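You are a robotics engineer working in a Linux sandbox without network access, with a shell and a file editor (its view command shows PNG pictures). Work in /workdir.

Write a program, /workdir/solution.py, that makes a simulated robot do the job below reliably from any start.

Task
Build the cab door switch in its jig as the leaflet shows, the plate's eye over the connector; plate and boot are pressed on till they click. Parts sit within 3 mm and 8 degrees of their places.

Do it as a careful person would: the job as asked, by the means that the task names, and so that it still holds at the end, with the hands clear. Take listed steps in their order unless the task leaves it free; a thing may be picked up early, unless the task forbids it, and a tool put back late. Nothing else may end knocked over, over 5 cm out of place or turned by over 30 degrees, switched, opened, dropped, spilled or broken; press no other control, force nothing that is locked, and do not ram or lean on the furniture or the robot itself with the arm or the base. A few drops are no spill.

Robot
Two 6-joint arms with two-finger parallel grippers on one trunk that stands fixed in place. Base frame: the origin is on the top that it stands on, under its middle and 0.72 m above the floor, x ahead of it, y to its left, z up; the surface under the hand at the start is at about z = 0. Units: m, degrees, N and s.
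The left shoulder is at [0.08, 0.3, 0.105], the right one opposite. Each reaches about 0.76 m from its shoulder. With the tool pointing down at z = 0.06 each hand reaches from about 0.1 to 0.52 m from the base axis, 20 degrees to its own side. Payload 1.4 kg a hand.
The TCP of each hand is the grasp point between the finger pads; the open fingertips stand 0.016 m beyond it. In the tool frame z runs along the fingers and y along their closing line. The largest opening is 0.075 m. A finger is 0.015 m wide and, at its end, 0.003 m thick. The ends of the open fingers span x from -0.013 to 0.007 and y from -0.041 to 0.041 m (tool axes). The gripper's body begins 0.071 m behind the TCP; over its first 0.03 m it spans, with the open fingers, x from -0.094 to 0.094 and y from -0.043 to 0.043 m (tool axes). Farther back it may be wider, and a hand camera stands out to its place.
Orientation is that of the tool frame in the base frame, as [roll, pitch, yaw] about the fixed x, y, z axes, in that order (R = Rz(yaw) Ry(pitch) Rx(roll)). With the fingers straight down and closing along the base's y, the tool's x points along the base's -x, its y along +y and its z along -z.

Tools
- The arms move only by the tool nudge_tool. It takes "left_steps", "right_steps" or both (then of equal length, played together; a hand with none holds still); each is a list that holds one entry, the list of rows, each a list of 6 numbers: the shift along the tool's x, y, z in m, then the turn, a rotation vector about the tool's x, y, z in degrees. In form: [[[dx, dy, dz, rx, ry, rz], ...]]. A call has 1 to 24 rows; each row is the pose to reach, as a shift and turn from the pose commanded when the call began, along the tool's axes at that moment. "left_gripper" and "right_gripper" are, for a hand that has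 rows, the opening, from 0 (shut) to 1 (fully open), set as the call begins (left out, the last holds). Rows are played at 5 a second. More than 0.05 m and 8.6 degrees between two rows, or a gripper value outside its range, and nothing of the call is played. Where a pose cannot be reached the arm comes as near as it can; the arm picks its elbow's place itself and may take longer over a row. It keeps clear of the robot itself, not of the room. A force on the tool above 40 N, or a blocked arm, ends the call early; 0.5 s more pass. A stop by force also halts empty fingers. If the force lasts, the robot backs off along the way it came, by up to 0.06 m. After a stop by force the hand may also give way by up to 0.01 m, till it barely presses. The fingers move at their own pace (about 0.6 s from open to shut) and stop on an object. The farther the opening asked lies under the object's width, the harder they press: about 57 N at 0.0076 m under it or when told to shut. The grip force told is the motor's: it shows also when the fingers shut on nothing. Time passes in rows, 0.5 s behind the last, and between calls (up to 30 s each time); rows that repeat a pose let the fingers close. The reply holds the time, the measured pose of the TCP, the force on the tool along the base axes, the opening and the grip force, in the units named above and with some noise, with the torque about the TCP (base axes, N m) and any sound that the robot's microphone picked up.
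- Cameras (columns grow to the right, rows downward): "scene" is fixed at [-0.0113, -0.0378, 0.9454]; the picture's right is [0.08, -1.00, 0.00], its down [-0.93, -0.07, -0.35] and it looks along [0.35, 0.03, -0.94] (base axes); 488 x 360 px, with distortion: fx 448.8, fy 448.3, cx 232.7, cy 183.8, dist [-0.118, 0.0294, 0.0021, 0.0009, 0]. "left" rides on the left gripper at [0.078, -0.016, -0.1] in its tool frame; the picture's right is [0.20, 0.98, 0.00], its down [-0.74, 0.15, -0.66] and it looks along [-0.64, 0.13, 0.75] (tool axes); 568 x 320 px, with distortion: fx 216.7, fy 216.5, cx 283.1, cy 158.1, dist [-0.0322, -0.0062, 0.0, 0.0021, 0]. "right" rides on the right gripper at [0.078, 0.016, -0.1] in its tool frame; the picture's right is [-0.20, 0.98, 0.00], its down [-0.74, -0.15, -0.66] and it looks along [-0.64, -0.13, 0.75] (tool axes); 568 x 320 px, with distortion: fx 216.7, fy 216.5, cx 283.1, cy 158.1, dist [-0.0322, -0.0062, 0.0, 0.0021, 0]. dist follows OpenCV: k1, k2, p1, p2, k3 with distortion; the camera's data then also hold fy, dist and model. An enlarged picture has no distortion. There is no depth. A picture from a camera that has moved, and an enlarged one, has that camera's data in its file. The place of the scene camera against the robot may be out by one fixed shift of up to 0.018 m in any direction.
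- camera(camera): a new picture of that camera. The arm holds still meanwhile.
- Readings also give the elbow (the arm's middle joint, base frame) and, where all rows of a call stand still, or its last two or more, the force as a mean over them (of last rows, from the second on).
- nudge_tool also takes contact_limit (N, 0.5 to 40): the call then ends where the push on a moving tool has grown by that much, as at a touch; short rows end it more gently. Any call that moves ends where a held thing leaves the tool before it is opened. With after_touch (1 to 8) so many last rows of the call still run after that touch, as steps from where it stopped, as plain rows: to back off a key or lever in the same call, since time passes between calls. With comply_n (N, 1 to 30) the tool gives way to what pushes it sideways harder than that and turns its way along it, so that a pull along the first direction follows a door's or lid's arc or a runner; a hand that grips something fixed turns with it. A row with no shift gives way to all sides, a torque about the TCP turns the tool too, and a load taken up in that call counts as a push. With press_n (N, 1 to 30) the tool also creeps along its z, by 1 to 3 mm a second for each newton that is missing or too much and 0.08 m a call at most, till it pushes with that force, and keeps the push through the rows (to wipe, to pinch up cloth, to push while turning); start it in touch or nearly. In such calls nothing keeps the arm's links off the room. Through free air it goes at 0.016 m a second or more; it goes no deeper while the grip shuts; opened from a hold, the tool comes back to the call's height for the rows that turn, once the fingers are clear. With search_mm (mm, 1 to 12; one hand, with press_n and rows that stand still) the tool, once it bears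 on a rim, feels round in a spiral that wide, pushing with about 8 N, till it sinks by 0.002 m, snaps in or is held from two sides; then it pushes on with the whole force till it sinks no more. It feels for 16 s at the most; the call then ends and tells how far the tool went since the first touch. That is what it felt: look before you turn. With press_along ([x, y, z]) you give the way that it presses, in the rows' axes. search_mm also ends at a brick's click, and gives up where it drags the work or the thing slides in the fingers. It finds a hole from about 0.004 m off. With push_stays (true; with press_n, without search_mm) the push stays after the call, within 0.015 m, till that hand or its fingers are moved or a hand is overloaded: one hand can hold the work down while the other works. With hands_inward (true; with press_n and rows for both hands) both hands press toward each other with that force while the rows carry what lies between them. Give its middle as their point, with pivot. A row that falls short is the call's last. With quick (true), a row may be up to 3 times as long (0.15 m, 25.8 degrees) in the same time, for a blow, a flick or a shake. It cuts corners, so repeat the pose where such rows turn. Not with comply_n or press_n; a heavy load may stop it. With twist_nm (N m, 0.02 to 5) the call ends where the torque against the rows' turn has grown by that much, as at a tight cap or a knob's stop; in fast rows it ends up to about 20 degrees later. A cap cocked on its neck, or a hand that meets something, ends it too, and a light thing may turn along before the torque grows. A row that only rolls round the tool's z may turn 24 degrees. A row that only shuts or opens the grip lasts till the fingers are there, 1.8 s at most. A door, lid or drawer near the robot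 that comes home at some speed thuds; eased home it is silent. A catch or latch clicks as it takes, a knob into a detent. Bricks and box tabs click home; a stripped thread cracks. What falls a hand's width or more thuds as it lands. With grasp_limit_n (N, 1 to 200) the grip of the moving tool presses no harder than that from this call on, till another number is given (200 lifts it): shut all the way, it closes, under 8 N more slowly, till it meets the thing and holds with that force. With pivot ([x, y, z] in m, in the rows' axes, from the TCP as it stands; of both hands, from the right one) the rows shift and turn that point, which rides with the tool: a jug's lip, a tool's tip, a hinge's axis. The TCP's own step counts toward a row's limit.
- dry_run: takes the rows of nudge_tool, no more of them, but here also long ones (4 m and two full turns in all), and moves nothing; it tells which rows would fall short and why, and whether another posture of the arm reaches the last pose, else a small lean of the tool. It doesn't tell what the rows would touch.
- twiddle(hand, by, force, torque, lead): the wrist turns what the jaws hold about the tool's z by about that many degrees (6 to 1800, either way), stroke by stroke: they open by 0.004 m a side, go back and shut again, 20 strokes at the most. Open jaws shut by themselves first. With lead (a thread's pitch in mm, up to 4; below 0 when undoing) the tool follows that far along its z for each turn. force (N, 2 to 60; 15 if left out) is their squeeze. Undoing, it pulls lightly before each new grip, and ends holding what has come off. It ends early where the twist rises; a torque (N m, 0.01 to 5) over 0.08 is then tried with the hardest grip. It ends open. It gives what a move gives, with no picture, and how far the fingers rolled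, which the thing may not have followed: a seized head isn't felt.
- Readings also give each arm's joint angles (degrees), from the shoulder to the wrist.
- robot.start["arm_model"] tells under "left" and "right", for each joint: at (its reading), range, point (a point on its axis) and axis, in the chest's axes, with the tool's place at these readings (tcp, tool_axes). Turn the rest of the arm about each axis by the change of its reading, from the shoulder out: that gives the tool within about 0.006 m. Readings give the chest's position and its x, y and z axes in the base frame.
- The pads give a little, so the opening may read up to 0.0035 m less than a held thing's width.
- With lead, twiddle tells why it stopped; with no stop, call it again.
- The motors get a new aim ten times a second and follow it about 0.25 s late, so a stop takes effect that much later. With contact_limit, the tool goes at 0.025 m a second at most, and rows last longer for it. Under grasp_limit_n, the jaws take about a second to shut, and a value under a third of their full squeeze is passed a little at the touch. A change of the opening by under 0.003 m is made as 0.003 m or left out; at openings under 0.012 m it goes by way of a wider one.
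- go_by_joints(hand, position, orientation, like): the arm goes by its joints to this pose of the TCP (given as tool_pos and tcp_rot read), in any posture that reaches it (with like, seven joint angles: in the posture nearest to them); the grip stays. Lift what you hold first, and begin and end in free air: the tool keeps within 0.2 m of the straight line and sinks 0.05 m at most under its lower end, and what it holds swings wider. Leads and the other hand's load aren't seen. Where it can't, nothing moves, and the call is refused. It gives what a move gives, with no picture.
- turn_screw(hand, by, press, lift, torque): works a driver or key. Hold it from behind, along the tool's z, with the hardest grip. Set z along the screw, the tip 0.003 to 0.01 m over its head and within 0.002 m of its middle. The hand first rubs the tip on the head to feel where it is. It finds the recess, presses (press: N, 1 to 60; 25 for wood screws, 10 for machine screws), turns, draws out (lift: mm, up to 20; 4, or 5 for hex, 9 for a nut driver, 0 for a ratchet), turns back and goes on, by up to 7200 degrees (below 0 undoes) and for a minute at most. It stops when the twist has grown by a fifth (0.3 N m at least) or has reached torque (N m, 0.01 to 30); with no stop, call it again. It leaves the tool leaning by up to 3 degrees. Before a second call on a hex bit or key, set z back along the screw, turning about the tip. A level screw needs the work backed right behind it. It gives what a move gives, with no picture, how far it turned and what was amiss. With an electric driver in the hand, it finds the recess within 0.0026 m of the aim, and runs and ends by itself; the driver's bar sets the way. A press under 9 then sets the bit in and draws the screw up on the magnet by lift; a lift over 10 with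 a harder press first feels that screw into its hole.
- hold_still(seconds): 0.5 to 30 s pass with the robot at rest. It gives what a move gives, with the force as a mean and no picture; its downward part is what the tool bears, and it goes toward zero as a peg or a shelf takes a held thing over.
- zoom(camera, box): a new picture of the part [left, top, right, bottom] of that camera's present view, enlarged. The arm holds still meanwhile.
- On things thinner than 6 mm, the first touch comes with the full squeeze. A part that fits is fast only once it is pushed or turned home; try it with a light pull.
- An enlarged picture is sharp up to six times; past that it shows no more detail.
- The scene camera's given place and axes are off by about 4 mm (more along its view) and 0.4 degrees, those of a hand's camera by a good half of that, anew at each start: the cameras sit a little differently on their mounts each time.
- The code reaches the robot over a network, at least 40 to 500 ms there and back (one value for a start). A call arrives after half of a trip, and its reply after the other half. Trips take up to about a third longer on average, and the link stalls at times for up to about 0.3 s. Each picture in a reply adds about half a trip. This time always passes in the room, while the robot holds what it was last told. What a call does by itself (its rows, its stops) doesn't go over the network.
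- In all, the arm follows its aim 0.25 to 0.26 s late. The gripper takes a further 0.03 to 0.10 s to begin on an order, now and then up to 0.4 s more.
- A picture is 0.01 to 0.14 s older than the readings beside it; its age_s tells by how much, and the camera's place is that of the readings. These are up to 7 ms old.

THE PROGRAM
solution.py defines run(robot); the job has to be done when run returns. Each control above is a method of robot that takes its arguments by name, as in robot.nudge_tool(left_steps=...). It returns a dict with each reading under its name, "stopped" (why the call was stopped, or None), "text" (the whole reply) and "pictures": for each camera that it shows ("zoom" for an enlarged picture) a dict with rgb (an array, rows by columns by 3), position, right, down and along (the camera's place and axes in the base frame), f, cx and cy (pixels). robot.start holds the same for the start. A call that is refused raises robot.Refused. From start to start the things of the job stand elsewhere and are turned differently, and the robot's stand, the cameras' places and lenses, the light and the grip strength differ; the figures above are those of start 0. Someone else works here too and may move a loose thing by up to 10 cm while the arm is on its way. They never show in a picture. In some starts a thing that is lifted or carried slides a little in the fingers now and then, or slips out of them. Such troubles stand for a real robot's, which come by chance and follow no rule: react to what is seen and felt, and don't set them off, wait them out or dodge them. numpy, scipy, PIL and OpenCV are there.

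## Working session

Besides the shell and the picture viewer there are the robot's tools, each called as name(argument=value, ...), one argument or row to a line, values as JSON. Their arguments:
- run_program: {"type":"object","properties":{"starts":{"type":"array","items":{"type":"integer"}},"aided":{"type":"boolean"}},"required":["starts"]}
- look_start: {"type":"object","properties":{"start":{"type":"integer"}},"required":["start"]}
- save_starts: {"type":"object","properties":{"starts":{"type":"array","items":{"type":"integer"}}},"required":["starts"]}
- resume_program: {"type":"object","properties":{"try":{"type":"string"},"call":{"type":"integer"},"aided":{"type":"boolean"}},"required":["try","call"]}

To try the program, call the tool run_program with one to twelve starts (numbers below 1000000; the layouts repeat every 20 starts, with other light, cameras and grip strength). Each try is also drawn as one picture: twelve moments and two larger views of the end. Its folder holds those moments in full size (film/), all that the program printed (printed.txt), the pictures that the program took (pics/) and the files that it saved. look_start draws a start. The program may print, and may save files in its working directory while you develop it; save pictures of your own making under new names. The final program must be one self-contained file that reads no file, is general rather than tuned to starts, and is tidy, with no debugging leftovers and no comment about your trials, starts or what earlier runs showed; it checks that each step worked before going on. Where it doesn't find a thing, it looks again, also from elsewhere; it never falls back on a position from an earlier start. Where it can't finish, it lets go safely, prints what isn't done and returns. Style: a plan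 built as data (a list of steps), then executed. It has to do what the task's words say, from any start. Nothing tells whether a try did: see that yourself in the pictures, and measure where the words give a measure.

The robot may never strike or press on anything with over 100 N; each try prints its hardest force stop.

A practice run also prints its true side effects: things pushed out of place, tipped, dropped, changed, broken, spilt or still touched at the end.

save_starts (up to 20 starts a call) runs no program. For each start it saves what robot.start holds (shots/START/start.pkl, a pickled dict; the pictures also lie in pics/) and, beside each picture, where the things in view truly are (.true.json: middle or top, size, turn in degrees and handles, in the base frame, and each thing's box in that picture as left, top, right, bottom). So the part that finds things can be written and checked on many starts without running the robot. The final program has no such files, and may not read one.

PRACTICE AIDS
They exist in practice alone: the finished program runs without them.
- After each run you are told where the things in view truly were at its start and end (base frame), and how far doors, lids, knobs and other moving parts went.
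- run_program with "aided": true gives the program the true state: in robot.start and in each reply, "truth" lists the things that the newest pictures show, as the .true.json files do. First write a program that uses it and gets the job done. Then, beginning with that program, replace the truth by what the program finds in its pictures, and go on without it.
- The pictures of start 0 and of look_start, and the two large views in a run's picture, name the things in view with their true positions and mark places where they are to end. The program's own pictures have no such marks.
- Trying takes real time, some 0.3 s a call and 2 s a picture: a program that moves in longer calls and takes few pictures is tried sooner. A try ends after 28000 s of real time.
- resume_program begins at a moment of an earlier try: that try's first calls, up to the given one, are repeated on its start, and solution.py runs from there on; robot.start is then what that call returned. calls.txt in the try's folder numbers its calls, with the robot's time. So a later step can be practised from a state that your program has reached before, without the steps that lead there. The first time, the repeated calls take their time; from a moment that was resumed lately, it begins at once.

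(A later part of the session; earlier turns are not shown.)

```bash
cd /workdir; cat src/h_job.py
```

```text
# ---------------------------------------------------------------- picking up and putting in

PITCHES = np.array([0, -12, 12, -22, 25, -29, 33, 40, 45]) * DEG
REGRASP = 3.0
RIM = np.array([(x, y, 15) for x, y in rectangle((-36, 40), (-30, 30))]) * MM


@dataclass
class Grasp:
    cost: float
    arm: Arm
    place: np.ndarray     # the part on the bench
    tool: np.ndarray
    opening: float


def spins(part, count):
    return [pose(R=turn(2 * np.pi * k / count * Z)) for k in range(count if part.round else 1)]


def facing(part, T, like):
    return with_spin(T, like) if part.round else T


def grips(part, place):
    """The ways to take a part as it lies: the hand's pitch, the part's pose and the hand's."""
    support = apply(place, part.shape.corners)[:, 2].min()
    ends = [place, place @ pose(2 * part.shape.middle, turn(np.pi * X))] if part is SPRING else [place]
    for pitch, T in itertools.product(PITCHES, ends):
        axis = T[:3, 2]
        if not part.round:
            sides = [T[:3, :3] @ side * way for side in part.sides for way in (1, -1)]
        elif abs(axis[2]) < 0.7:
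            sides = [unit(np.cross(axis, Z)) * way for way in (1, -1)]
        else:
            axis = np.sign(axis[2]) * Z
            sides = [hand_axes(heading * DEG)[:, 1] for heading in range(0, 360, 15) if axis[2] > 0 or part is not SPRING]
        for side in sides:
            if abs(side[2]) < 0.5:
                T = pose(T[:3, 3], axes_along(axis, side)) if part.round else T
                down = unit(side * side[2] - Z)
                R = axes_along(down, side) @ turn(-pitch * Y)
                tool = pose(apply(T, part.grip * Z) - 0.011 * R[:, 2], R)
                lowest = apply(tool, hand_points(round(part.width / MM)))[:16, 2].min()
                yield pitch, T, shifted(tool, max(support + 0.001 - lowest, 0) / down[2] * down)


def releases(part, hold):
    """The ways to let a held part go on the bench: a cost, the pose that it settles in, and the hand's pose.

    Where the hand cannot lay the part flat, it may stand it on an edge from which it tips the right way.
    """
    corners, hand = part.shape.corners, hand_points(round(part.width / MM) + 12)
    for rest, spin, way in itertools.product(part.rests, spins(part, 2), (1, -1)):
        place = part.resting([rest])[0] @ spin
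        side = way * (place @ inv(hold))[:3, 1]
        for tilt in np.arange(0, 80 if abs(side[2]) < 0.3 else 0, 3) * DEG:
            T = pose(R=turn(tilt * side)) @ place
            edge = corners[apply(T, corners)[:, 2].argmin()]
            T = shifted(T, apply(place, edge) * [1, 1, 0] - apply(T, edge))
            lever, tool = T[:3, :3] @ (part.shape.middle - edge), T @ inv(hold)
            if tilt > 0 and lever @ np.cross(Z, side) < 0.22 * lever[2]:
                break
            heights, pitch = apply(tool, hand)[:, 2], angle(tool[:3, 2], -Z)
            if heights[:32].min() > -0.002 and heights[32:].min() > 0.004 and pitch < 66 * DEG:
                quarters = round(angle(place[:3, 2], Z) / (np.pi / 2))
                yield REGRASP * (1 + quarters) + tilt / (80 * DEG) + (pitch / (70 * DEG)) ** 2, place, tool
                break


class Job(Bench):
    """Builds the switch."""

    def __init__(self, robot):
        super().__init__(robot)
        self.clicked = set()
        self.failed_grasps = []
        self.known_prospects = {}
        self.trail = np.zeros(3)   # where the part now wanted was last known to be
        self.aside = 1

    def seat(self, part, height):
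        return shifted(self.jig @ (POCKET if part is HOUSING else self.built[HOUSING]), height * Z)

    def blockers(self, but=None):
        return [(shape, T, 0.5 * MM) for shape, T in self.things(but)] + [arm.blocker() for arm in self.arms]

    # Choosing how to take a part

    def effort(self, arm, tool, opening, but=None):
        joints = arm.joints_for(tool)
        if joints is None:
            return np.inf
        return arm.strain(joints) + 0.05 * joints[5] ** 2 + self.crowding(arm, tool, opening, but)

    def placing(self, arm, part, hold):
        """The cost of the best way to put in a part that is held so, and its pose as it begins to enter."""
        options = []
        for spin in spins(part, 12):
            entry = self.seat(part, part.mouth) @ spin
            tools = [shifted(entry, rise * Z) @ inv(hold) for rise in (0.015, part.release + part.spare - part.mouth)]
            options.append((sum(self.effort(arm, tool, part.width + 0.008, part) for tool in tools), entry))
        return min(options, key=lambda option: option[0])

    def prospects(self, arm, part, hold):
        """What it costs to put in a part that is held so, and what it costs to lay it down and take it anew."""
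        key = (arm.side, part.name, *hold.round(3).ravel())
        if key not in self.known_prospects:
            self.known_prospects[key] = self.placing(arm, part, hold)[0], min([4 * REGRASP] + [way[0] for way in releases(part, hold)])
        return self.known_prospects[key]

    def choose(self, part, place, arms):
        """The grasp that is easiest to take and to go on from."""
        best = Grasp(np.inf, arms[0], place, place @ pose(R=hand_axes(0)), 0.075)
        for (pitch, T, tool), arm in itertools.product(grips(part, place), arms):
            cost = (pitch / (40 * DEG)) ** 2 + 0.3 * abs(tool[1, 3] - arm.base[1])
            cost += sum(np.abs(difference(tool, other) / STEP).max() < 14 for other in self.failed_grasps)
            if cost > best.cost or self.gaps(tool, part.width + 0.003, [(part.shape, T)]).min() < 0:
                continue
            cost, opening = min((cost + extra + self.effort(arm, tool, part.width + room, part), part.width + room)
                                for room, extra in ((0.018, 0), (0.01, 0.4)))
            if cost < best.cost:
                cost += min(self.prospects(arm, part, inv(tool) @ T))
                best = min(best, Grasp(cost, arm, T, tool, opening), key=lambda grasp: grasp.cost)
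        return best

    def best_release(self, arm):
        """Where to lay the held part down so that it is easy to take again and put in; also the hand's pose there."""
        part, options = arm.part, []
        handy = (arm.carried[:3, 3] + self.jig[:3, 3]) / 2 * [1, 1, 0]
        spots = sorted(self.bare_spots(), key=lambda spot: np.linalg.norm(spot - handy))[:12:3]
        ways = distinct(part, [(-cost, place, tool) for cost, place, tool in releases(part, arm.hold)], 2)
        for (k, spot), (value, place, tool), yaw in itertools.product(enumerate(spots), ways, range(0, 360, 30)):
            at = pose(spot, turn(yaw * DEG * Z))
            if arm.joints_for(shifted(at @ tool, 0.03 * Z)) is not None:
                options.append((self.effort(arm, at @ tool, part.width + 0.012) + 0.1 * k - value, at @ place, at @ tool))
        options = sorted((option for option in options if np.isfinite(option[0])), key=lambda option: option[0])
        if not options:
            raise Trouble(f"there is no room to lay the {part.name} down")
        best = (np.inf, *options[0][1:])
        for cost, place, tool in options[:24]:
            if cost < best[0] - 0.5:
                best = min(best, (cost + self.choose(part, place, self.arms).cost, place, tool), key=lambda option: option[0])
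        return best

    # Picking up

    def close_look(self, arm, part, reach):
        view = arm.look_at(apply(self.loose[part], part.shape.corners), reach)
        view.blockers = self.blockers(part)
        return view

    def examine(self, part, grasp):
        """Looks at a loose part from two places near by, and gives what they show of its pose."""
        arm, R = grasp.arm, hand_axes(bearing(grasp.tool[:3, 1]) - np.pi / 2)
        self.park(self.other(arm))
        self.aside, views, found = -self.aside, [], []
        for aside, height, reach, least in ((0.055, 0.095, 0.022, LIKELY - 0.08), (0, 0.075, 0, LIKELY)):
            self.trail = apply(self.loose[part], part.shape.middle) * [1, 1, 0]
            tools = [self.cleared(pose(self.trail + way * aside * R[:, 1] + height * Z, R), 0.075) for way in (self.aside, -self.aside)]
            self.travel(arm, min(tools, key=lambda tool: np.floor(self.effort(arm, tool, 0.075))), 0.075)
            views.append(self.close_look(arm, part, 0.022 + reach))
            cells = np.unique([self.trail + (x, y, 0) for x, y in rectangle((-reach, reach), (-reach, reach))], axis=0)
            found += detect(part, views[-1], part.rests, cells)
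            rated = cross_check(part, views, found)
            print('  examine',part.name,[(round(float(v),2),(T[:3,3]/MM).round().tolist(),round(angle(T[:3,2],Z)/DEG),round(bearing(T[:3,0])/DEG)) for v,T in distinct(part,rated,2)])
            value, self.loose[part] = max(rated + [(0, self.loose[part])], key=lambda item: item[0])
            if value < least:
                self.let_downs.append((part, self.loose.pop(part)))
                raise Trouble(f"the {part.name} is not where it was seen")
        raised = any(shape.gap_to(apply(inv(T), [self.trail + 0.005 * Z]))[0] < 0.01 for shape, T in self.boards + [(JIG, self.jig)])
        spread = np.array([15, 15, 12 if raised else 3, 8, 8, 10]) * STEP
        belief = Belief(self.loose[part], np.diag(spread ** 2), views[0].camera)
        for view in views:
            self.track(part, belief, view, 0.012)
        return belief

    def track(self, part, belief, view, reach):
        """Sharpens the belief by one more view; tells whether that showed the part."""
        value, fit = refit(part, view, belief.pose, reach, (-4, 0, 4))
        before = belief.pose
        if value > 0.3:
            fit.pose = facing(part, fit.pose, belief.pose)
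            belief.add(fit, view)
            self.loose[part] = belief.pose
        print('    track',round(value,2),(difference(belief.pose,before)/STEP).round(1))
        return value > 0.3

    def pick(self, part):
        if part not in self.loose:
            self.search(part, self.trail)
        grasp = self.choose(part, self.loose[part], self.arms)
        belief = self.examine(part, grasp)
        grasp, best = (self.choose(part, belief.pose, arms) for arms in ([grasp.arm], self.arms))
        if best.cost < grasp.cost - 1:
            belief = self.examine(part, best)
            grasp = self.choose(part, belief.pose, [best.arm])
        print('grasp',part.name,grasp.arm.side,round(grasp.cost,2),(grasp.tool[:3,3]/MM).round(),'tilt',round(angle(grasp.tool[:3,2],-Z)/DEG),'head',round(bearing(grasp.tool[:3,1])/DEG-90))
        if not np.isfinite(grasp.cost):
            raise Trouble(f"the {part.name} lies out of reach")
        belief.pose = self.loose[part] = grasp.place
        self.failed_grasps.append(grasp.tool)
        self.reach_for(part, grasp, belief)
        self.close_on(part, grasp.arm)
        self.failed_grasps.pop()
        return grasp.arm

    def reach_for(self, part, grasp, belief):
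        """Brings the open fingers down round the part, looking at it on the way."""
        arm, point = grasp.arm, part.grip * Z
        above = apply(inv(grasp.tool) @ grasp.place, part.shape.corners)[:, 2].min() - TIP - 0.012
        self.travel(arm, grasp.tool @ pose(above * Z), grasp.opening)
        for back in (above + 0.007, above / 2, 0, 0, 0, 0, 0):
            if not self.track(part, belief, self.close_look(arm, part, 0.01), 0.007) and back < above / 2:
                raise Trouble(f"the {part.name} is no longer under the hand")
            goal = shifted(grasp.tool, apply(belief.pose, point) - apply(grasp.place, point))
            miss = difference(inv(goal) @ arm.tool, np.eye(4)) / STEP
            print('  at grasp',miss.round(1),arm.force)
            if np.all(np.abs(miss) < [2.2, 2.0, 2.2, 4, 4, 4]):
                return
            arm.glide(goal @ pose(back * Z), contact_limit=14)
        if np.any(np.abs(miss) > [3.5, 3.5, 4, 6, 6, 6]):
            raise Trouble(f"the fingers do not get round the {part.name}")

    def close_on(self, part, arm):
        """Shuts the fingers, which bring the part square between them, and lifts it."""
        hold = inv(arm.tool) @ self.loose[part]
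        sides = [unit(Y - hold[1, 2] * hold[:3, 2])] if part.round else [hold[:3, :3] @ side for side in part.sides]
        side = max(sides, key=lambda side: abs(side[1]))
        R = turn_onto(side * np.sign(side[1]), Y) @ hold[:3, :3]
        hold = pose(apply(hold, part.grip * Z) * [1, 0, 1] - part.grip * R[:, 2], R)
        arm.grip(0, part.squeeze)
        print('  opening',round(arm.opening/MM,1),arm.reply[arm.side+'_grasp_force'])
        if not 0.6 * part.width < arm.opening < part.width + 0.003:
            raise Trouble(f"the fingers did not close squarely on the {part.name}")
        arm.part, arm.hold = part, hold
        del self.loose[part]
        arm.glide(shifted(arm.tool, 0.03 * Z))
        self.check_hold(arm)

    @staticmethod
    def check_hold(arm):
        if arm.opening < 0.5 * arm.part.width:
            raise Trouble(f"the {arm.part.name} has slipped out of the fingers")

    # Letting go

    def let_go(self, arm, room=0.012):
        """Opens the fingers a little and draws them off."""
        if arm.part is not None:
            arm.grip(arm.part.width + room)
            arm.part = None
        arm.glide(shifted(arm.tool, 0.045 * unit(Z - arm.tool[:3, 2])))

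    def set_down(self, arm):
        cost, place, tool = self.best_release(arm)
        print('set down',arm.part.name,round(cost,2),(place[:3,3]/MM).round(),round(bearing(place[:3,0])/DEG),round(angle(place[:3,2],Z)/DEG),'from',round(angle((tool@arm.hold)[:3,2],Z)/DEG),'pitch',round(angle(tool[:3,2],-Z)/DEG))
        self.park(self.other(arm))
        self.travel(arm, shifted(tool, 0.02 * Z))
        self.check_hold(arm)
        arm.glide(shifted(tool, -0.002 * Z), 0.003)
        self.loose[arm.part] = place
        self.let_go(arm)

    # Seeing at the jig

    def watch(self, arm, busy):
        """Brings the free hand's camera to look at the jig from the side, clear of the busy hand."""
        options = []
        for azimuth, distance in itertools.product(np.arange(60, 165, 10) * DEG, (0.28, 0.32, 0.36)):
            R = hand_axes(np.pi + arm.sign * azimuth, 40 * DEG)
            eye = self.jig[:3, 3] + 0.05 * Z + distance * np.array([np.cos(azimuth), arm.sign * np.sin(azimuth), 0.42])
            tool = pose(eye - R @ arm.mount[:3, 3], R)
            cost = self.effort(arm, tool, 0.075) + 60 * shortfall([apart(tool, busy)]) + 2 * distance
            options.append((cost + 0.5 * (azimuth - 105 * DEG) ** 2, tool))
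        cost, tool = min(options, key=lambda option: option[0])
        print('  watch',round(cost,2),(tool[:3,3]/MM).round(),round(apart(tool,busy),2))
        if np.isfinite(cost) and np.abs(difference(tool, arm.tool) / STEP).max() > 20:
            self.travel(arm, tool, 0.075)

    def jig_view(self, arm, part, place):
        """A picture of the jig and a part at it, if it shows the jig; the arm's pose is put right by that."""
        view = arm.look_at(np.vstack([apply(place, part.shape.corners), apply(self.jig, RIM)]), 0.01)
        view.blockers = self.blockers(part)[1:] + [(part.shape, place, 2 * MM)]
        spread, fit = np.array([3, 3, 3, 1, 1, 1]) * STEP, Fit(self.jig)
        for reach in (0.005, 0.02):
            for start in [self.jig] + [T for _, T in scan(JIG, [view], [self.jig], slides(reach))]:
                fit = max(fit, fit_shape(JIG, [view], start, spread, (3, 2, 1.2, 0.7, 0.5), self.jig), key=lambda f: f.score)
            if fit.score > 0.6:
                break
        print('    jig',arm.side,round(fit.score,2),fit.seen,(difference(fit.pose,self.jig)/STEP).round(1))
        if fit.score < 0.45 or fit.seen < 60:
            return []
        correction = self.jig @ inv(fit.pose)
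        arm.fix, view.camera = correction @ arm.fix, correction @ view.camera
        return [view]

    def fit_at_jig(self, part, views, guess, starts, spread):
        """The best fit of the part from any of the starts, and its rating."""
        for view in views:
            view.blockers = self.blockers(part)
        seen = [part.seen_in(view, guess[:3, 3]) for view in views]
        fits = [fit_shape(part.shape, seen, T, spread, (3, 2, 1.2, 0.7, 0.5)) for T in starts]
        fit = max(fits, key=lambda fit: fit.score - 0.004 * np.linalg.norm(difference(fit.pose, guess)[:3]) / MM)
        fit.pose = facing(part, fit.pose, guess)
        print('  fit',part.name,round(fit.score,2),fit.seen,[round(rating(part,view,fit),2) for view in views],(difference(fit.pose,guess)/STEP).round(1))
        return fit

    def measure(self, arm):
        """Finds with both cameras how the part sits in the fingers, in which it may have slid or turned."""
        self.check_hold(arm)
        part = arm.part
        views = self.jig_view(arm, part, arm.carried)
        views += self.jig_view(self.other(arm), part, arm.carried)
        for view in views:
            view.blockers = self.blockers()
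        pads = arm.tool @ pose(0.011 * Z)
        poses = [pads @ pose(R=turn(a * DEG * Y)) @ inv(pads) @ arm.carried for a in range(-20, 21, 4)]
        seen = [part.seen_in(view, pads[:3, 3]) for view in views]
        starts = [arm.carried] + [T for _, T in scan(part.shape, seen, poses, slides(0.01, pads[:3, [0, 2]].T))]
        axes = np.kron(np.eye(2), pads[:3, :3])
        spread = axes @ np.diag(1 / (np.array([2.5, 1.2, 2.5, 2, 4, 2]) * STEP) ** 2) @ axes.T
        fit = self.fit_at_jig(part, views, arm.carried, starts, spread)
        if fit.score < 0.35:
            raise Trouble(f"the {part.name} cannot be made out in the fingers")
        arm.hold = inv(arm.tool) @ fit.pose

    def locate(self, part, height):
        """Where a part that has been let go sits, as a step from the pose at this height over its seat."""
        guess = self.seat(part, height)
        views = [view for arm in self.arms for view in self.jig_view(arm, part, guess)]
        starts = [shifted(guess, rise * MM * Z) for rise in (0, -3, 3, -6, 6, 10)]
        fit = self.fit_at_jig(part, views, guess, starts, np.array([1.5, 1.5, 3, 3, 3, 3]) * STEP)
        return difference(fit.pose, guess) if fit.score > 0.4 else np.full(6, np.inf)

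    # Putting in

    def align(self, arm, entry):
        """Brings the held part to hang where the shoulder alone will lower it into its entry."""
        measured = True
        for attempt in range(14):
            there = arm.tool_at(arm.lowered(arm.joints, entry[2, 3])) @ arm.hold
            goal = facing(arm.part, entry, there)
            miss, gap = difference(goal, there) / STEP, arm.carried[2, 3] - entry[2, 3]
            print('  miss',miss.round(1),'gap',round(gap/MM,1),measured)
            if np.linalg.norm(miss[:2]) < 0.8 + 0.07 * attempt and np.abs(miss[3:]).max() < 2 and 0.003 < gap < 0.016:
                if measured:
                    return
                self.measure(arm)
                measured = True
            else:
                joints = arm.lowered(arm.nearest(goal @ inv(arm.hold), arm.joints), entry[2, 3] + 0.009)
                swing = np.linalg.norm(arm.forward(arm.joints, True)[1][:2], axis=0) + 0.02
                which = np.abs(joints - arm.joints) * swing > 0.35 * MM
                arm.land(joints, which | [False, True, False, False, False, False])
                self.check_hold(arm)
                measured = False
        raise Trouble(f"the {arm.part.name} could not be lined up")

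    def lower(self, arm, entry, height):
        """Dips the part into its entry and lowers it; tells whether it got down to the height."""
        arm.follow(np.linspace(arm.joints, arm.lowered(arm.joints, entry[2, 3] - 0.006), 8)[1:])
        print('  dipped',(difference(arm.carried,facing(arm.part,entry,arm.carried))/STEP).round(1),arm.force)
        goal = facing(arm.part, shifted(entry, (height - entry[2, 3]) * Z), arm.carried)
        for _ in range(2):
            if arm.carried[2, 3] < min(entry[2, 3] - 0.002, entry[2, 3]) and arm.carried[2, 3] > height + 0.0015:
                self.note(arm.part, arm.glide(goal @ inv(arm.hold), 0.0025))
                print('  lowered',(difference(arm.carried,goal)/STEP).round(1),arm.force)
        self.check_hold(arm)
        return arm.carried[2, 3] < height + 0.0035

    def note(self, part, said):
        if snapped(said):
            self.clicked.add(part)

    def put_in(self, arm):
        part = arm.part
        entry = self.placing(arm, part, arm.hold)[1]
        self.travel(arm, shifted(entry, 0.015 * Z) @ inv(arm.hold))
        self.check_hold(arm)
        self.watch(self.other(arm), arm.tool)
        for attempt in range(3):
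            self.measure(arm)
            entry = facing(part, entry, arm.carried)
            for height in np.linspace(part.release, part.release + part.spare, 5):
                tool = shifted(entry, (height - part.mouth) * Z) @ inv(arm.hold)
                if self.gaps(tool, part.width, self.things()).min() > 0.002:
                    break
            if self.effort(arm, tool, part.width) > 2 * REGRASP:
                raise Trouble(f"the {part.name} has moved too far in the fingers")
            self.align(arm, entry)
            if self.lower(arm, entry, entry[2, 3] + height - part.mouth):
                return
            arm.glide(shifted(entry, 0.012 * Z) @ inv(arm.hold))
        raise Trouble(f"the {part.name} does not go in")

    def install(self, part):
        """Takes a part, puts it in, lets go and looks whether it sits there."""
        for _ in range(4):
            arm = self.pick(part)
            straight_in, anew = self.prospects(arm, part, arm.hold)
            if straight_in < min(anew, 2 * REGRASP) + 1.5:
                break
            self.set_down(arm)
        else:
            raise Trouble(f"no grasp was found with which the {part.name} can be put in")
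        self.put_in(arm)
        if part.push:
            self.note(part, arm.press(arm.carried[:3, 3], part.push, 0.006))
        self.let_go(arm)
        off = self.locate(part, part.seat)
        print('sits',part.name,(off/STEP).round(1),part in self.clicked)
        self.built[part] = inv(self.jig) @ moved(self.seat(part, part.seat), off * [1, 1, 0, 0, 0, 1] if part is HOUSING else np.zeros(6))

    def press_home(self, part, opening, height):
        """Presses a part down with the fingertips, this far apart and at this height on it, till it clicks."""
        if part in self.clicked:
            return
        point = apply(self.seat(part, part.seat), height * Z)
        headings = range(0, 360, 15) if part.round else bearing(self.jig[:3, 0]) / DEG + np.array([0, 180])
        tools = [pose(point + TIP * Z, hand_axes(heading * DEG)) for heading in headings]
        arm, tool = min(itertools.product(self.arms, tools), key=lambda pair: self.effort(*pair, opening, part)
                        + np.linalg.norm(difference(pair[0].tool, pair[1])[:3]))
        if apart(tool, self.other(arm).tool) < 1:
            self.watch(self.other(arm), tool)
        self.travel(arm, shifted(tool, (part.shape.corners[:, 2].max() - height + 0.012) * Z), opening)
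        for _ in range(4):
            self.jig_view(arm, part, self.seat(part, part.seat))
            if np.linalg.norm(difference(tool, arm.tool)[:2]) < 0.0012:
                break
            arm.land(arm.nearest(pose([*tool[:2, 3], arm.tool[2, 3]], tool[:3, :3]), arm.joints))
        said = arm.glide(tool, 0.003)
        print('  touch',(difference(arm.tool,tool)/STEP).round(1),arm.force)
        self.note(part, said + arm.press(point, 34, 0.012))
        self.let_go(arm)
        off = self.locate(part, part.seat)
        print('pressed',part.name,(off/STEP).round(1),part in self.clicked)
        if part not in self.clicked:
            raise Trouble(f"the {part.name} has not clicked")

    def stand_clear(self):
        for arm in self.arms:
            self.park(arm)

    def recover(self):
        """Gets both hands up and empty."""
        for arm in self.arms:
            if arm.part is not None and arm.opening < 0.5 * arm.part.width:
                self.trail, arm.part = arm.tool[:3, 3], None
            if arm.part is None and arm.opening < 0.04:
                arm.grip(arm.opening + 0.008)
            if arm.tool[2, 3] < 0.11:
                arm.glide(shifted(arm.tool, 0.04 * Z))
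        for arm in self.arms:
            if arm.part is not None:
                self.set_down(arm)
```

```bash
cd /workdir; cat src/a_geometry.py src/e_arm.py src/i_plan.py
```

```text
import copy
import itertools
from dataclasses import dataclass, field
from functools import cached_property, lru_cache

import cv2
import numpy as np
from scipy.ndimage import maximum_filter1d
from scipy.optimize import least_squares
from scipy.spatial import ConvexHull
from scipy.spatial.transform import Rotation

MM = 1e-3
DEG = np.pi / 180
STEP = np.repeat([MM, DEG], 3)
X, Y, Z = np.eye(3)


# ---------------------------------------------------------------- poses (4 x 4 matrices)

def unit(v):
    return v / np.maximum(np.linalg.norm(v, axis=-1, keepdims=True), 1e-12)


def turn(vector):
    return cv2.Rodrigues(np.asarray(vector, float))[0]


def turn_vector(R):
    return Rotation.from_matrix(R).as_rotvec()


def turn_onto(a, b):
    """The smallest rotation that takes direction a to direction b."""
    axis = np.cross(a, b)
    if np.linalg.norm(axis) < 1e-9:
        axis = np.cross(a, [0.48, 0.6, 0.64])
    return turn(unit(axis) * angle(a, b))


def angle(a, b):
    return np.arctan2(np.linalg.norm(np.cross(a, b)), np.dot(a, b))


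def bearing(v):
    return np.arctan2(v[1], v[0])


def wrap(a):
    return (a + np.pi) % (2 * np.pi) - np.pi


def pose(position=(0, 0, 0), R=np.eye(3)):
    T = np.eye(4)
    T[:3, :3], T[:3, 3] = R, position
    return T


def inv(T):
    return pose(-T[:3, :3].T @ T[:3, 3], T[:3, :3].T)


def apply(T, points):
    return np.asarray(points, float) @ T[:3, :3].T + T[:3, 3]


def shifted(T, shift):
    return pose(T[:3, 3] + shift, T[:3, :3])


def moved(T, step):
    """T shifted by step[:3] and turned about its own origin by step[3:], in the outer axes."""
    return pose(T[:3, 3] + step[:3], turn(step[3:]) @ T[:3, :3])


def difference(A, B):
    """The step with moved(B, step) == A."""
    return np.r_[A[:3, 3] - B[:3, 3], turn_vector(A[:3, :3] @ B[:3, :3].T)]


def with_spin(T, like):
    """T turned about its own z axis so that it faces as nearly as may be as the other pose does."""
    return pose(T[:3, 3], turn_onto(like[:3, 2], T[:3, 2]) @ like[:3, :3])


def axes_along(z, y):
    """The rotation with this z axis whose y axis is as near as may be to y."""
    x = unit(np.cross(y, z))
    return np.c_[x, np.cross(unit(z), x), unit(z)]


def hand_axes(heading, pitch=0.0, roll=0.0):
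    """Fingers down, camera looking towards heading; pitch swings the fingertips that way."""
    return turn(heading * Z) @ turn(-pitch * Y) @ turn(roll * X) @ np.diag([-1.0, 1, -1])



# ---------------------------------------------------------------- the arms

JOINTS = [0, 1, 3, 4, 5, 6]
APPROACH = np.array([1, 1, 1, -1, 1, 1])
RUN_UP = np.array([1.0, 1.8, 1.5, 1.5, 1.5, 1.5]) * DEG
EASE = (1, 1, 0.6, 0.3, 0.15, 0.05, 0)
DRAG = np.array([0.15, 0.57, 0.2, 0.2, 0.3, 0.25]) * DEG
STIFFNESS = np.array([80, 80, 80, 10, 10, 10])
TIP = 16 * MM
NO_LOAD = np.zeros((0, 3))


class Trouble(Exception):
    """Something did not go as planned."""


class Lost(Trouble):
    """A part could not be found."""


def snapped(said):
    return "snap" in said or "click" in said


def shortfall(shares):
    """Grows as any of the shares falls below one."""
    return np.square(np.maximum(1 - np.asarray(shares), 0)).sum()


def camera_pose(picture):
    u, _, v = np.linalg.svd(np.c_[picture["right"], picture["down"], picture["along"]])
    return pose(picture["position"], u @ v)


class Arm:
    """One arm. Joint vectors are in the motors' readings; poses are true ones, as far as known.

    offsets are the errors of the readings, and fix is what a recent look at the jig has added to
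    them. aim is what the motors were last told, and drag the part of it that friction takes up.
    part is what the hand holds, and hold is its pose in the tool frame.
    """

    def __init__(self, robot, side):
        self.robot, self.side = robot, side
        self.sign = 1 if side == "left" else -1
        start = robot.start
        model, chest = start["arm_model"][side], np.array(start["chest position"])
        self.axes = unit(np.array(model["axis"])[JOINTS])
        self.points = np.array(model["point"])[JOINTS] + chest
        self.zero = np.array(model["at"])[JOINTS] * DEG
        self.limits = np.array(model["range"])[JOINTS].T * DEG
        u, _, v = np.linalg.svd(np.array(model["tool_axes"]).T)
        self.home = pose(model["tcp"] + chest, u @ v)
        self.base = self.points[0] * [1, 1, 0]
        self.offsets = np.zeros(6)
        self.fix = np.eye(4)
        self.take(start)
        self.aim, self.drag = self.joints, np.zeros(6)
        self.lens = start["pictures"][side]
        self.mount = inv(self.forward(self.joints)) @ camera_pose(self.lens)
        self.knows_fingers = False
        self.sightings = []
        self.part, self.hold = None, np.eye(4)

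    @property
    def carried(self):
        return self.tool @ self.hold

    @property
    def load(self):
        """The corners of what the hand holds, in the tool frame."""
        return NO_LOAD if self.part is None else apply(self.hold, self.part.shape.corners)

    # Kinematics

    def forward(self, joints, jacobian=False):
        T, axes, points = np.eye(4), [], []
        for axis, point, swing in zip(self.axes, self.points, joints - self.zero):
            axes.append(T[:3, :3] @ axis)
            points.append(T[:3, :3] @ point + T[:3, 3])
            R = turn(axis * swing)
            T = T @ pose(point - R @ point, R)
        T = T @ self.home
        return (T, np.c_[np.cross(axes, T[:3, 3] - np.array(points)), axes].T) if jacobian else T

    def nearest(self, tool, joints=None):
        """The joint angles that bring the tool nearest to a pose, its place counting most."""
        if joints is None:
            joints = self.zero.copy()
            joints[0] += self.axes[0, 2] * bearing(apply(tool, [-0.045, 0, -0.13]) - self.base)
            joints[5] += self.axes[5, 2] * wrap(bearing(tool[:3, 1]) - bearing(self.forward(joints)[:3, 1]))
        goal, weights = inv(self.fix) @ tool, np.repeat([1, 0.1], 3)
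        low, high = self.limits + [[DEG], [-DEG]]
        for _ in range(20):
            joints = np.clip(joints, low, high)
            T, J = self.forward(joints + self.offsets, True)
            J, miss = J * weights[:, None], difference(goal, T) * weights
            pull = J.T @ miss
            J = J * ~((joints <= low) & (pull < 0) | (joints >= high) & (pull > 0))
            step = np.linalg.solve(J.T @ J + (1e-6 + miss @ miss) * np.eye(6), J.T @ miss)
            if np.abs(step).max() < 1e-4:
                break
            joints = joints + step * min(1, 0.5 / np.abs(step).max())
        return np.clip(joints, low, high)

    def tool_at(self, joints):
        return self.fix @ self.forward(joints + self.offsets)

    @property
    def tool(self):
        return self.tool_at(self.joints)

    def joints_for(self, tool):
        """The joint angles for a tool pose, or None where it is out of reach."""
        joints = self.nearest(tool)
        miss = difference(self.tool_at(joints), tool) / STEP
        return joints if np.abs(miss).max() < 0.3 else None

    def strain(self, joints):
        """Grows as joints near their ends, as the arm stretches and as the elbow swings out to the side."""
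        room = np.minimum(joints - self.limits[0], self.limits[1] - joints) / (np.array([10, 10, 10, 4, 28, 10]) * DEG)
        swing, lean = (turn(self.axes[k] * (joints[k] - self.zero[k])) for k in (0, 1))
        elbow = self.points[0] + swing @ (self.points[1] - self.points[0] + lean @ (self.points[2] - self.points[1]))
        return shortfall([*room, joints[2] / (50 * DEG)]) + 4 * shortfall([(0.4 + elbow[1]) / 0.04])

    # Moving

    def take(self, reply):
        self.reply = reply
        read = pose(reply[self.side + "_tool_pos"],
                    Rotation.from_euler("xyz", reply[self.side + "_tcp_rot"], degrees=True).as_matrix())
        rough = np.array(reply[self.side + "_joint angles"])[JOINTS] * DEG
        T, J = self.forward(rough, True)
        J, miss = J / STEP[:, None], difference(read, T) / STEP
        self.joints = rough + np.linalg.solve(J.T @ J + np.eye(6) / DEG ** 2, J.T @ miss)
        self.opening = max(reply[self.side + "_opening"], 0)
        self.force = np.array(reply[self.side + "_contact_force"])

    def play(self, aims, opening=None, **options):
        """Sends joint aims as rows, and returns what the robot said."""
        said = ""
        if opening is not None:
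            options[self.side + "_gripper"] = float(np.clip(opening / 0.075, 0, 1))
        for first in range(0, len(aims), 24):
            chunk, back = aims[first:first + 24], inv(self.forward(self.aim))
            rows = [(difference(back @ self.forward(aim), np.eye(4)) / np.repeat([1, DEG], 3)).tolist() for aim in chunk]
            reply = self.robot.nudge_tool(**{self.side + "_steps": [rows]}, **options)
            self.take(reply)
            said += reply["text"].lower()
            self.aim = chunk[-1]
            if reply["stopped"] or "short by" in said:
                print('   !!',self.side,reply["stopped"],said[said.find('row'):][:120] if 'short by' in said else '')
                self.aim, self.drag = self.joints, np.zeros(6)
                break
        return said

    def spaced(self, waypoints):
        """Joint aims through the waypoints, within the joints' ranges and no farther apart than a row may be."""
        aims, last = [], self.aim
        for goal in waypoints:
            goal = np.clip(goal, *(self.limits + [[0.3 * DEG], [-0.3 * DEG]]))
            steps = [self.forward(joints, True)[1] @ (goal - last) for joints in (last, goal)]
            length = max(max(np.linalg.norm(s[:3]) / 0.03, np.linalg.norm(s[3:]) / (7 * DEG)) for s in steps)
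            aims += list(np.linspace(last, goal, int(length) + 2)[1:])
            last = goal
        return aims

    def line(self, goal, joints, stride=0.02):
        """Joint angles along a straight line from where the joints put the tool."""
        start = self.tool_at(joints)
        step, path = difference(goal, start), []
        count = int(max(np.linalg.norm(step[:3]) / stride, np.linalg.norm(step[3:]) / (6 * DEG))) + 1
        for k in range(count):
            joints = self.nearest(moved(start, step * (k + 1) / count), joints)
            path.append(joints)
        return path

    def land(self, joints, which=np.ones(6), by=(), **options):
        """Runs the chosen joints up to their angles from the usual side, so that friction acts as foreseen."""
        goal = np.where(which, joints + APPROACH * DRAG, self.aim - self.drag)
        self.drag = which * APPROACH * DRAG
        self.play(self.spaced([*by, *(goal - share * which * APPROACH * RUN_UP for share in EASE)]), **options)
        self.aim = self.aim - 0.4 * which * np.clip(joints - self.joints, -2 * DEG, 2 * DEG)

    def follow(self, path, **options):
        """Moves the joints along a short path from where they are, allowing for friction."""
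        rest = self.aim - self.drag - self.joints
        self.drag = DRAG * np.clip((path[-1] - self.joints) / (0.15 * DEG), -1, 1)
        return self.play(self.spaced([joints + rest + self.drag for joints in path]), **options)

    def glide(self, goal, stride=0.006, **options):
        return self.follow(self.line(goal, self.joints, stride), **options)

    def lowered(self, joints, height):
        """The joints with the shoulder alone turned till the held part is at a height."""
        joints = joints.copy()
        for _ in range(3):
            here, there = ((self.tool_at(joints + step * np.eye(6)[1]) @ self.hold)[2, 3] for step in (0, 0.01))
            joints[1] += 0.01 * (height - here) / (there - here)
        return joints

    def press(self, point, most, travel):
        """Pushes straight down on a point ever harder, till something snaps or gives way; returns what the robot said."""
        start, rest, said = self.tool, self.aim, ""
        force = np.r_[-Z, np.cross(point - start[:3, 3], -Z)]
        give = self.forward(self.joints, True)[1].T @ force / STIFFNESS
        for push in np.arange(0, most, 4.0):
            said = self.play(self.spaced([rest + (push + more) * give for more in (2, 4, 4)]))
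            print('    press',push+4,self.force,((self.tool[:3,3]-start[:3,3])/MM).round(1),'snap' in said)
            if snapped(said) or self.reply["stopped"] or start[2, 3] - self.tool[2, 3] > travel:
                break
        self.drag = np.zeros(6)
        return said + self.play(self.spaced(np.linspace(self.aim, self.joints, 5)[1:]))

    def grip(self, opening, force=200):
        return self.play([self.aim] * 2, opening, grasp_limit_n=force)

    # Seeing

    def blocker(self):
        return hand_shape(round(self.opening / MM)), self.tool, 0.8 * MM

    def picture(self, box):
        reply = self.robot.zoom(camera=self.side, box=[float(b) for b in box])
        view = View(reply["pictures"]["zoom"], self.tool @ self.mount)
        view.blockers = [self.blocker()]
        return view

    def look_at(self, points, margin=0.008):
        """An enlarged picture that holds the points."""
        p = apply(inv(self.tool @ self.mount), points)
        size = np.array(self.lens["rgb"].shape[1::-1], float)
        pixels = [self.lens["cx"], self.lens["cy"]] + self.lens["f"] * p[:, :2] / np.maximum(p[:, 2:], 0.03)
        pad = self.lens["f"] * margin / max(p[:, 2].mean(), 0.03)
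        low, high = np.clip([pixels.min(axis=0) - pad, pixels.max(axis=0) + pad], 0, size)
        half = size * np.clip(((high - low) / size).max(), 1 / 6, 1) / 2
        centre = np.clip((low + high) / 2, half, size - half)
        return self.picture([*(centre - half), *(centre + half)])

    def find_own_fingers(self):
        """Corrects the camera's mount by where the fingers show."""
        fingers = hand_shape(round(self.opening / MM))
        view = self.look_at(apply(self.tool, fingers.edges[fingers.edges[:, 0, 2] > -0.03, 0]))
        view.camera, view.blockers = self.mount, []
        spread = [3 * MM] * 3 + [0.15 * DEG] * 3
        fits = [fit_shape(fingers, [view], pose(x * X), spread, (6, 4, 2, 1, 0.6), np.eye(4)) for x in (-0.005, 0, 0.005)]
        best = max(fits, key=lambda fit: fit.score)
        if best.score > 0.5:
            self.mount = inv(best.pose) @ self.mount
        return best.score > 0.5


# ---------------------------------------------------------------- the plan

PLAN = [
    ("find the jig", Job.find_jig),
    ("measure the arms against the jig", Job.learn_arms),
    ("find the parts", Job.find_parts),
    ("put the housing into the pocket", Job.install, HOUSING),
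    ("put the spring into the bore", Job.install, SPRING),
    ("put the plunger on the spring", Job.install, PLUNGER),
    ("put the plate on, its eye over the connector", Job.install, PLATE),
    ("press the plate till it clicks", Job.press_home, PLATE, 0.023, 0.002),
    ("put the boot on", Job.install, BOOT),
    ("press the boot till it clicks", Job.press_home, BOOT, 0.0, 0.022),
    ("take the hands away", Job.stand_clear),
]
ATTEMPTS = 7


def attempt(robot, action, *arguments):
    """Runs an action and tells whether it worked."""
    try:
        action(*arguments)
        return True
    except (Trouble, robot.Refused) as trouble:
        print(f"  {trouble}")
        return False


def run(robot):
    np.set_printoptions(suppress=True,linewidth=200)
    job = Job(robot)
    for index, (label, action, *arguments) in enumerate(PLAN):
        print(label, job.arms[0].reply["clock"], job.arms[1].reply["clock"])
        for _ in range(ATTEMPTS):
            if attempt(robot, action, job, *arguments):
                break
            attempt(robot, job.recover) or attempt(robot, job.recover)
        else:
            attempt(robot, job.stand_clear)
            print("Not done: " + "; ".join(step[0] for step in PLAN[index:]) + ".")
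            return
    print("The switch is built.")
```

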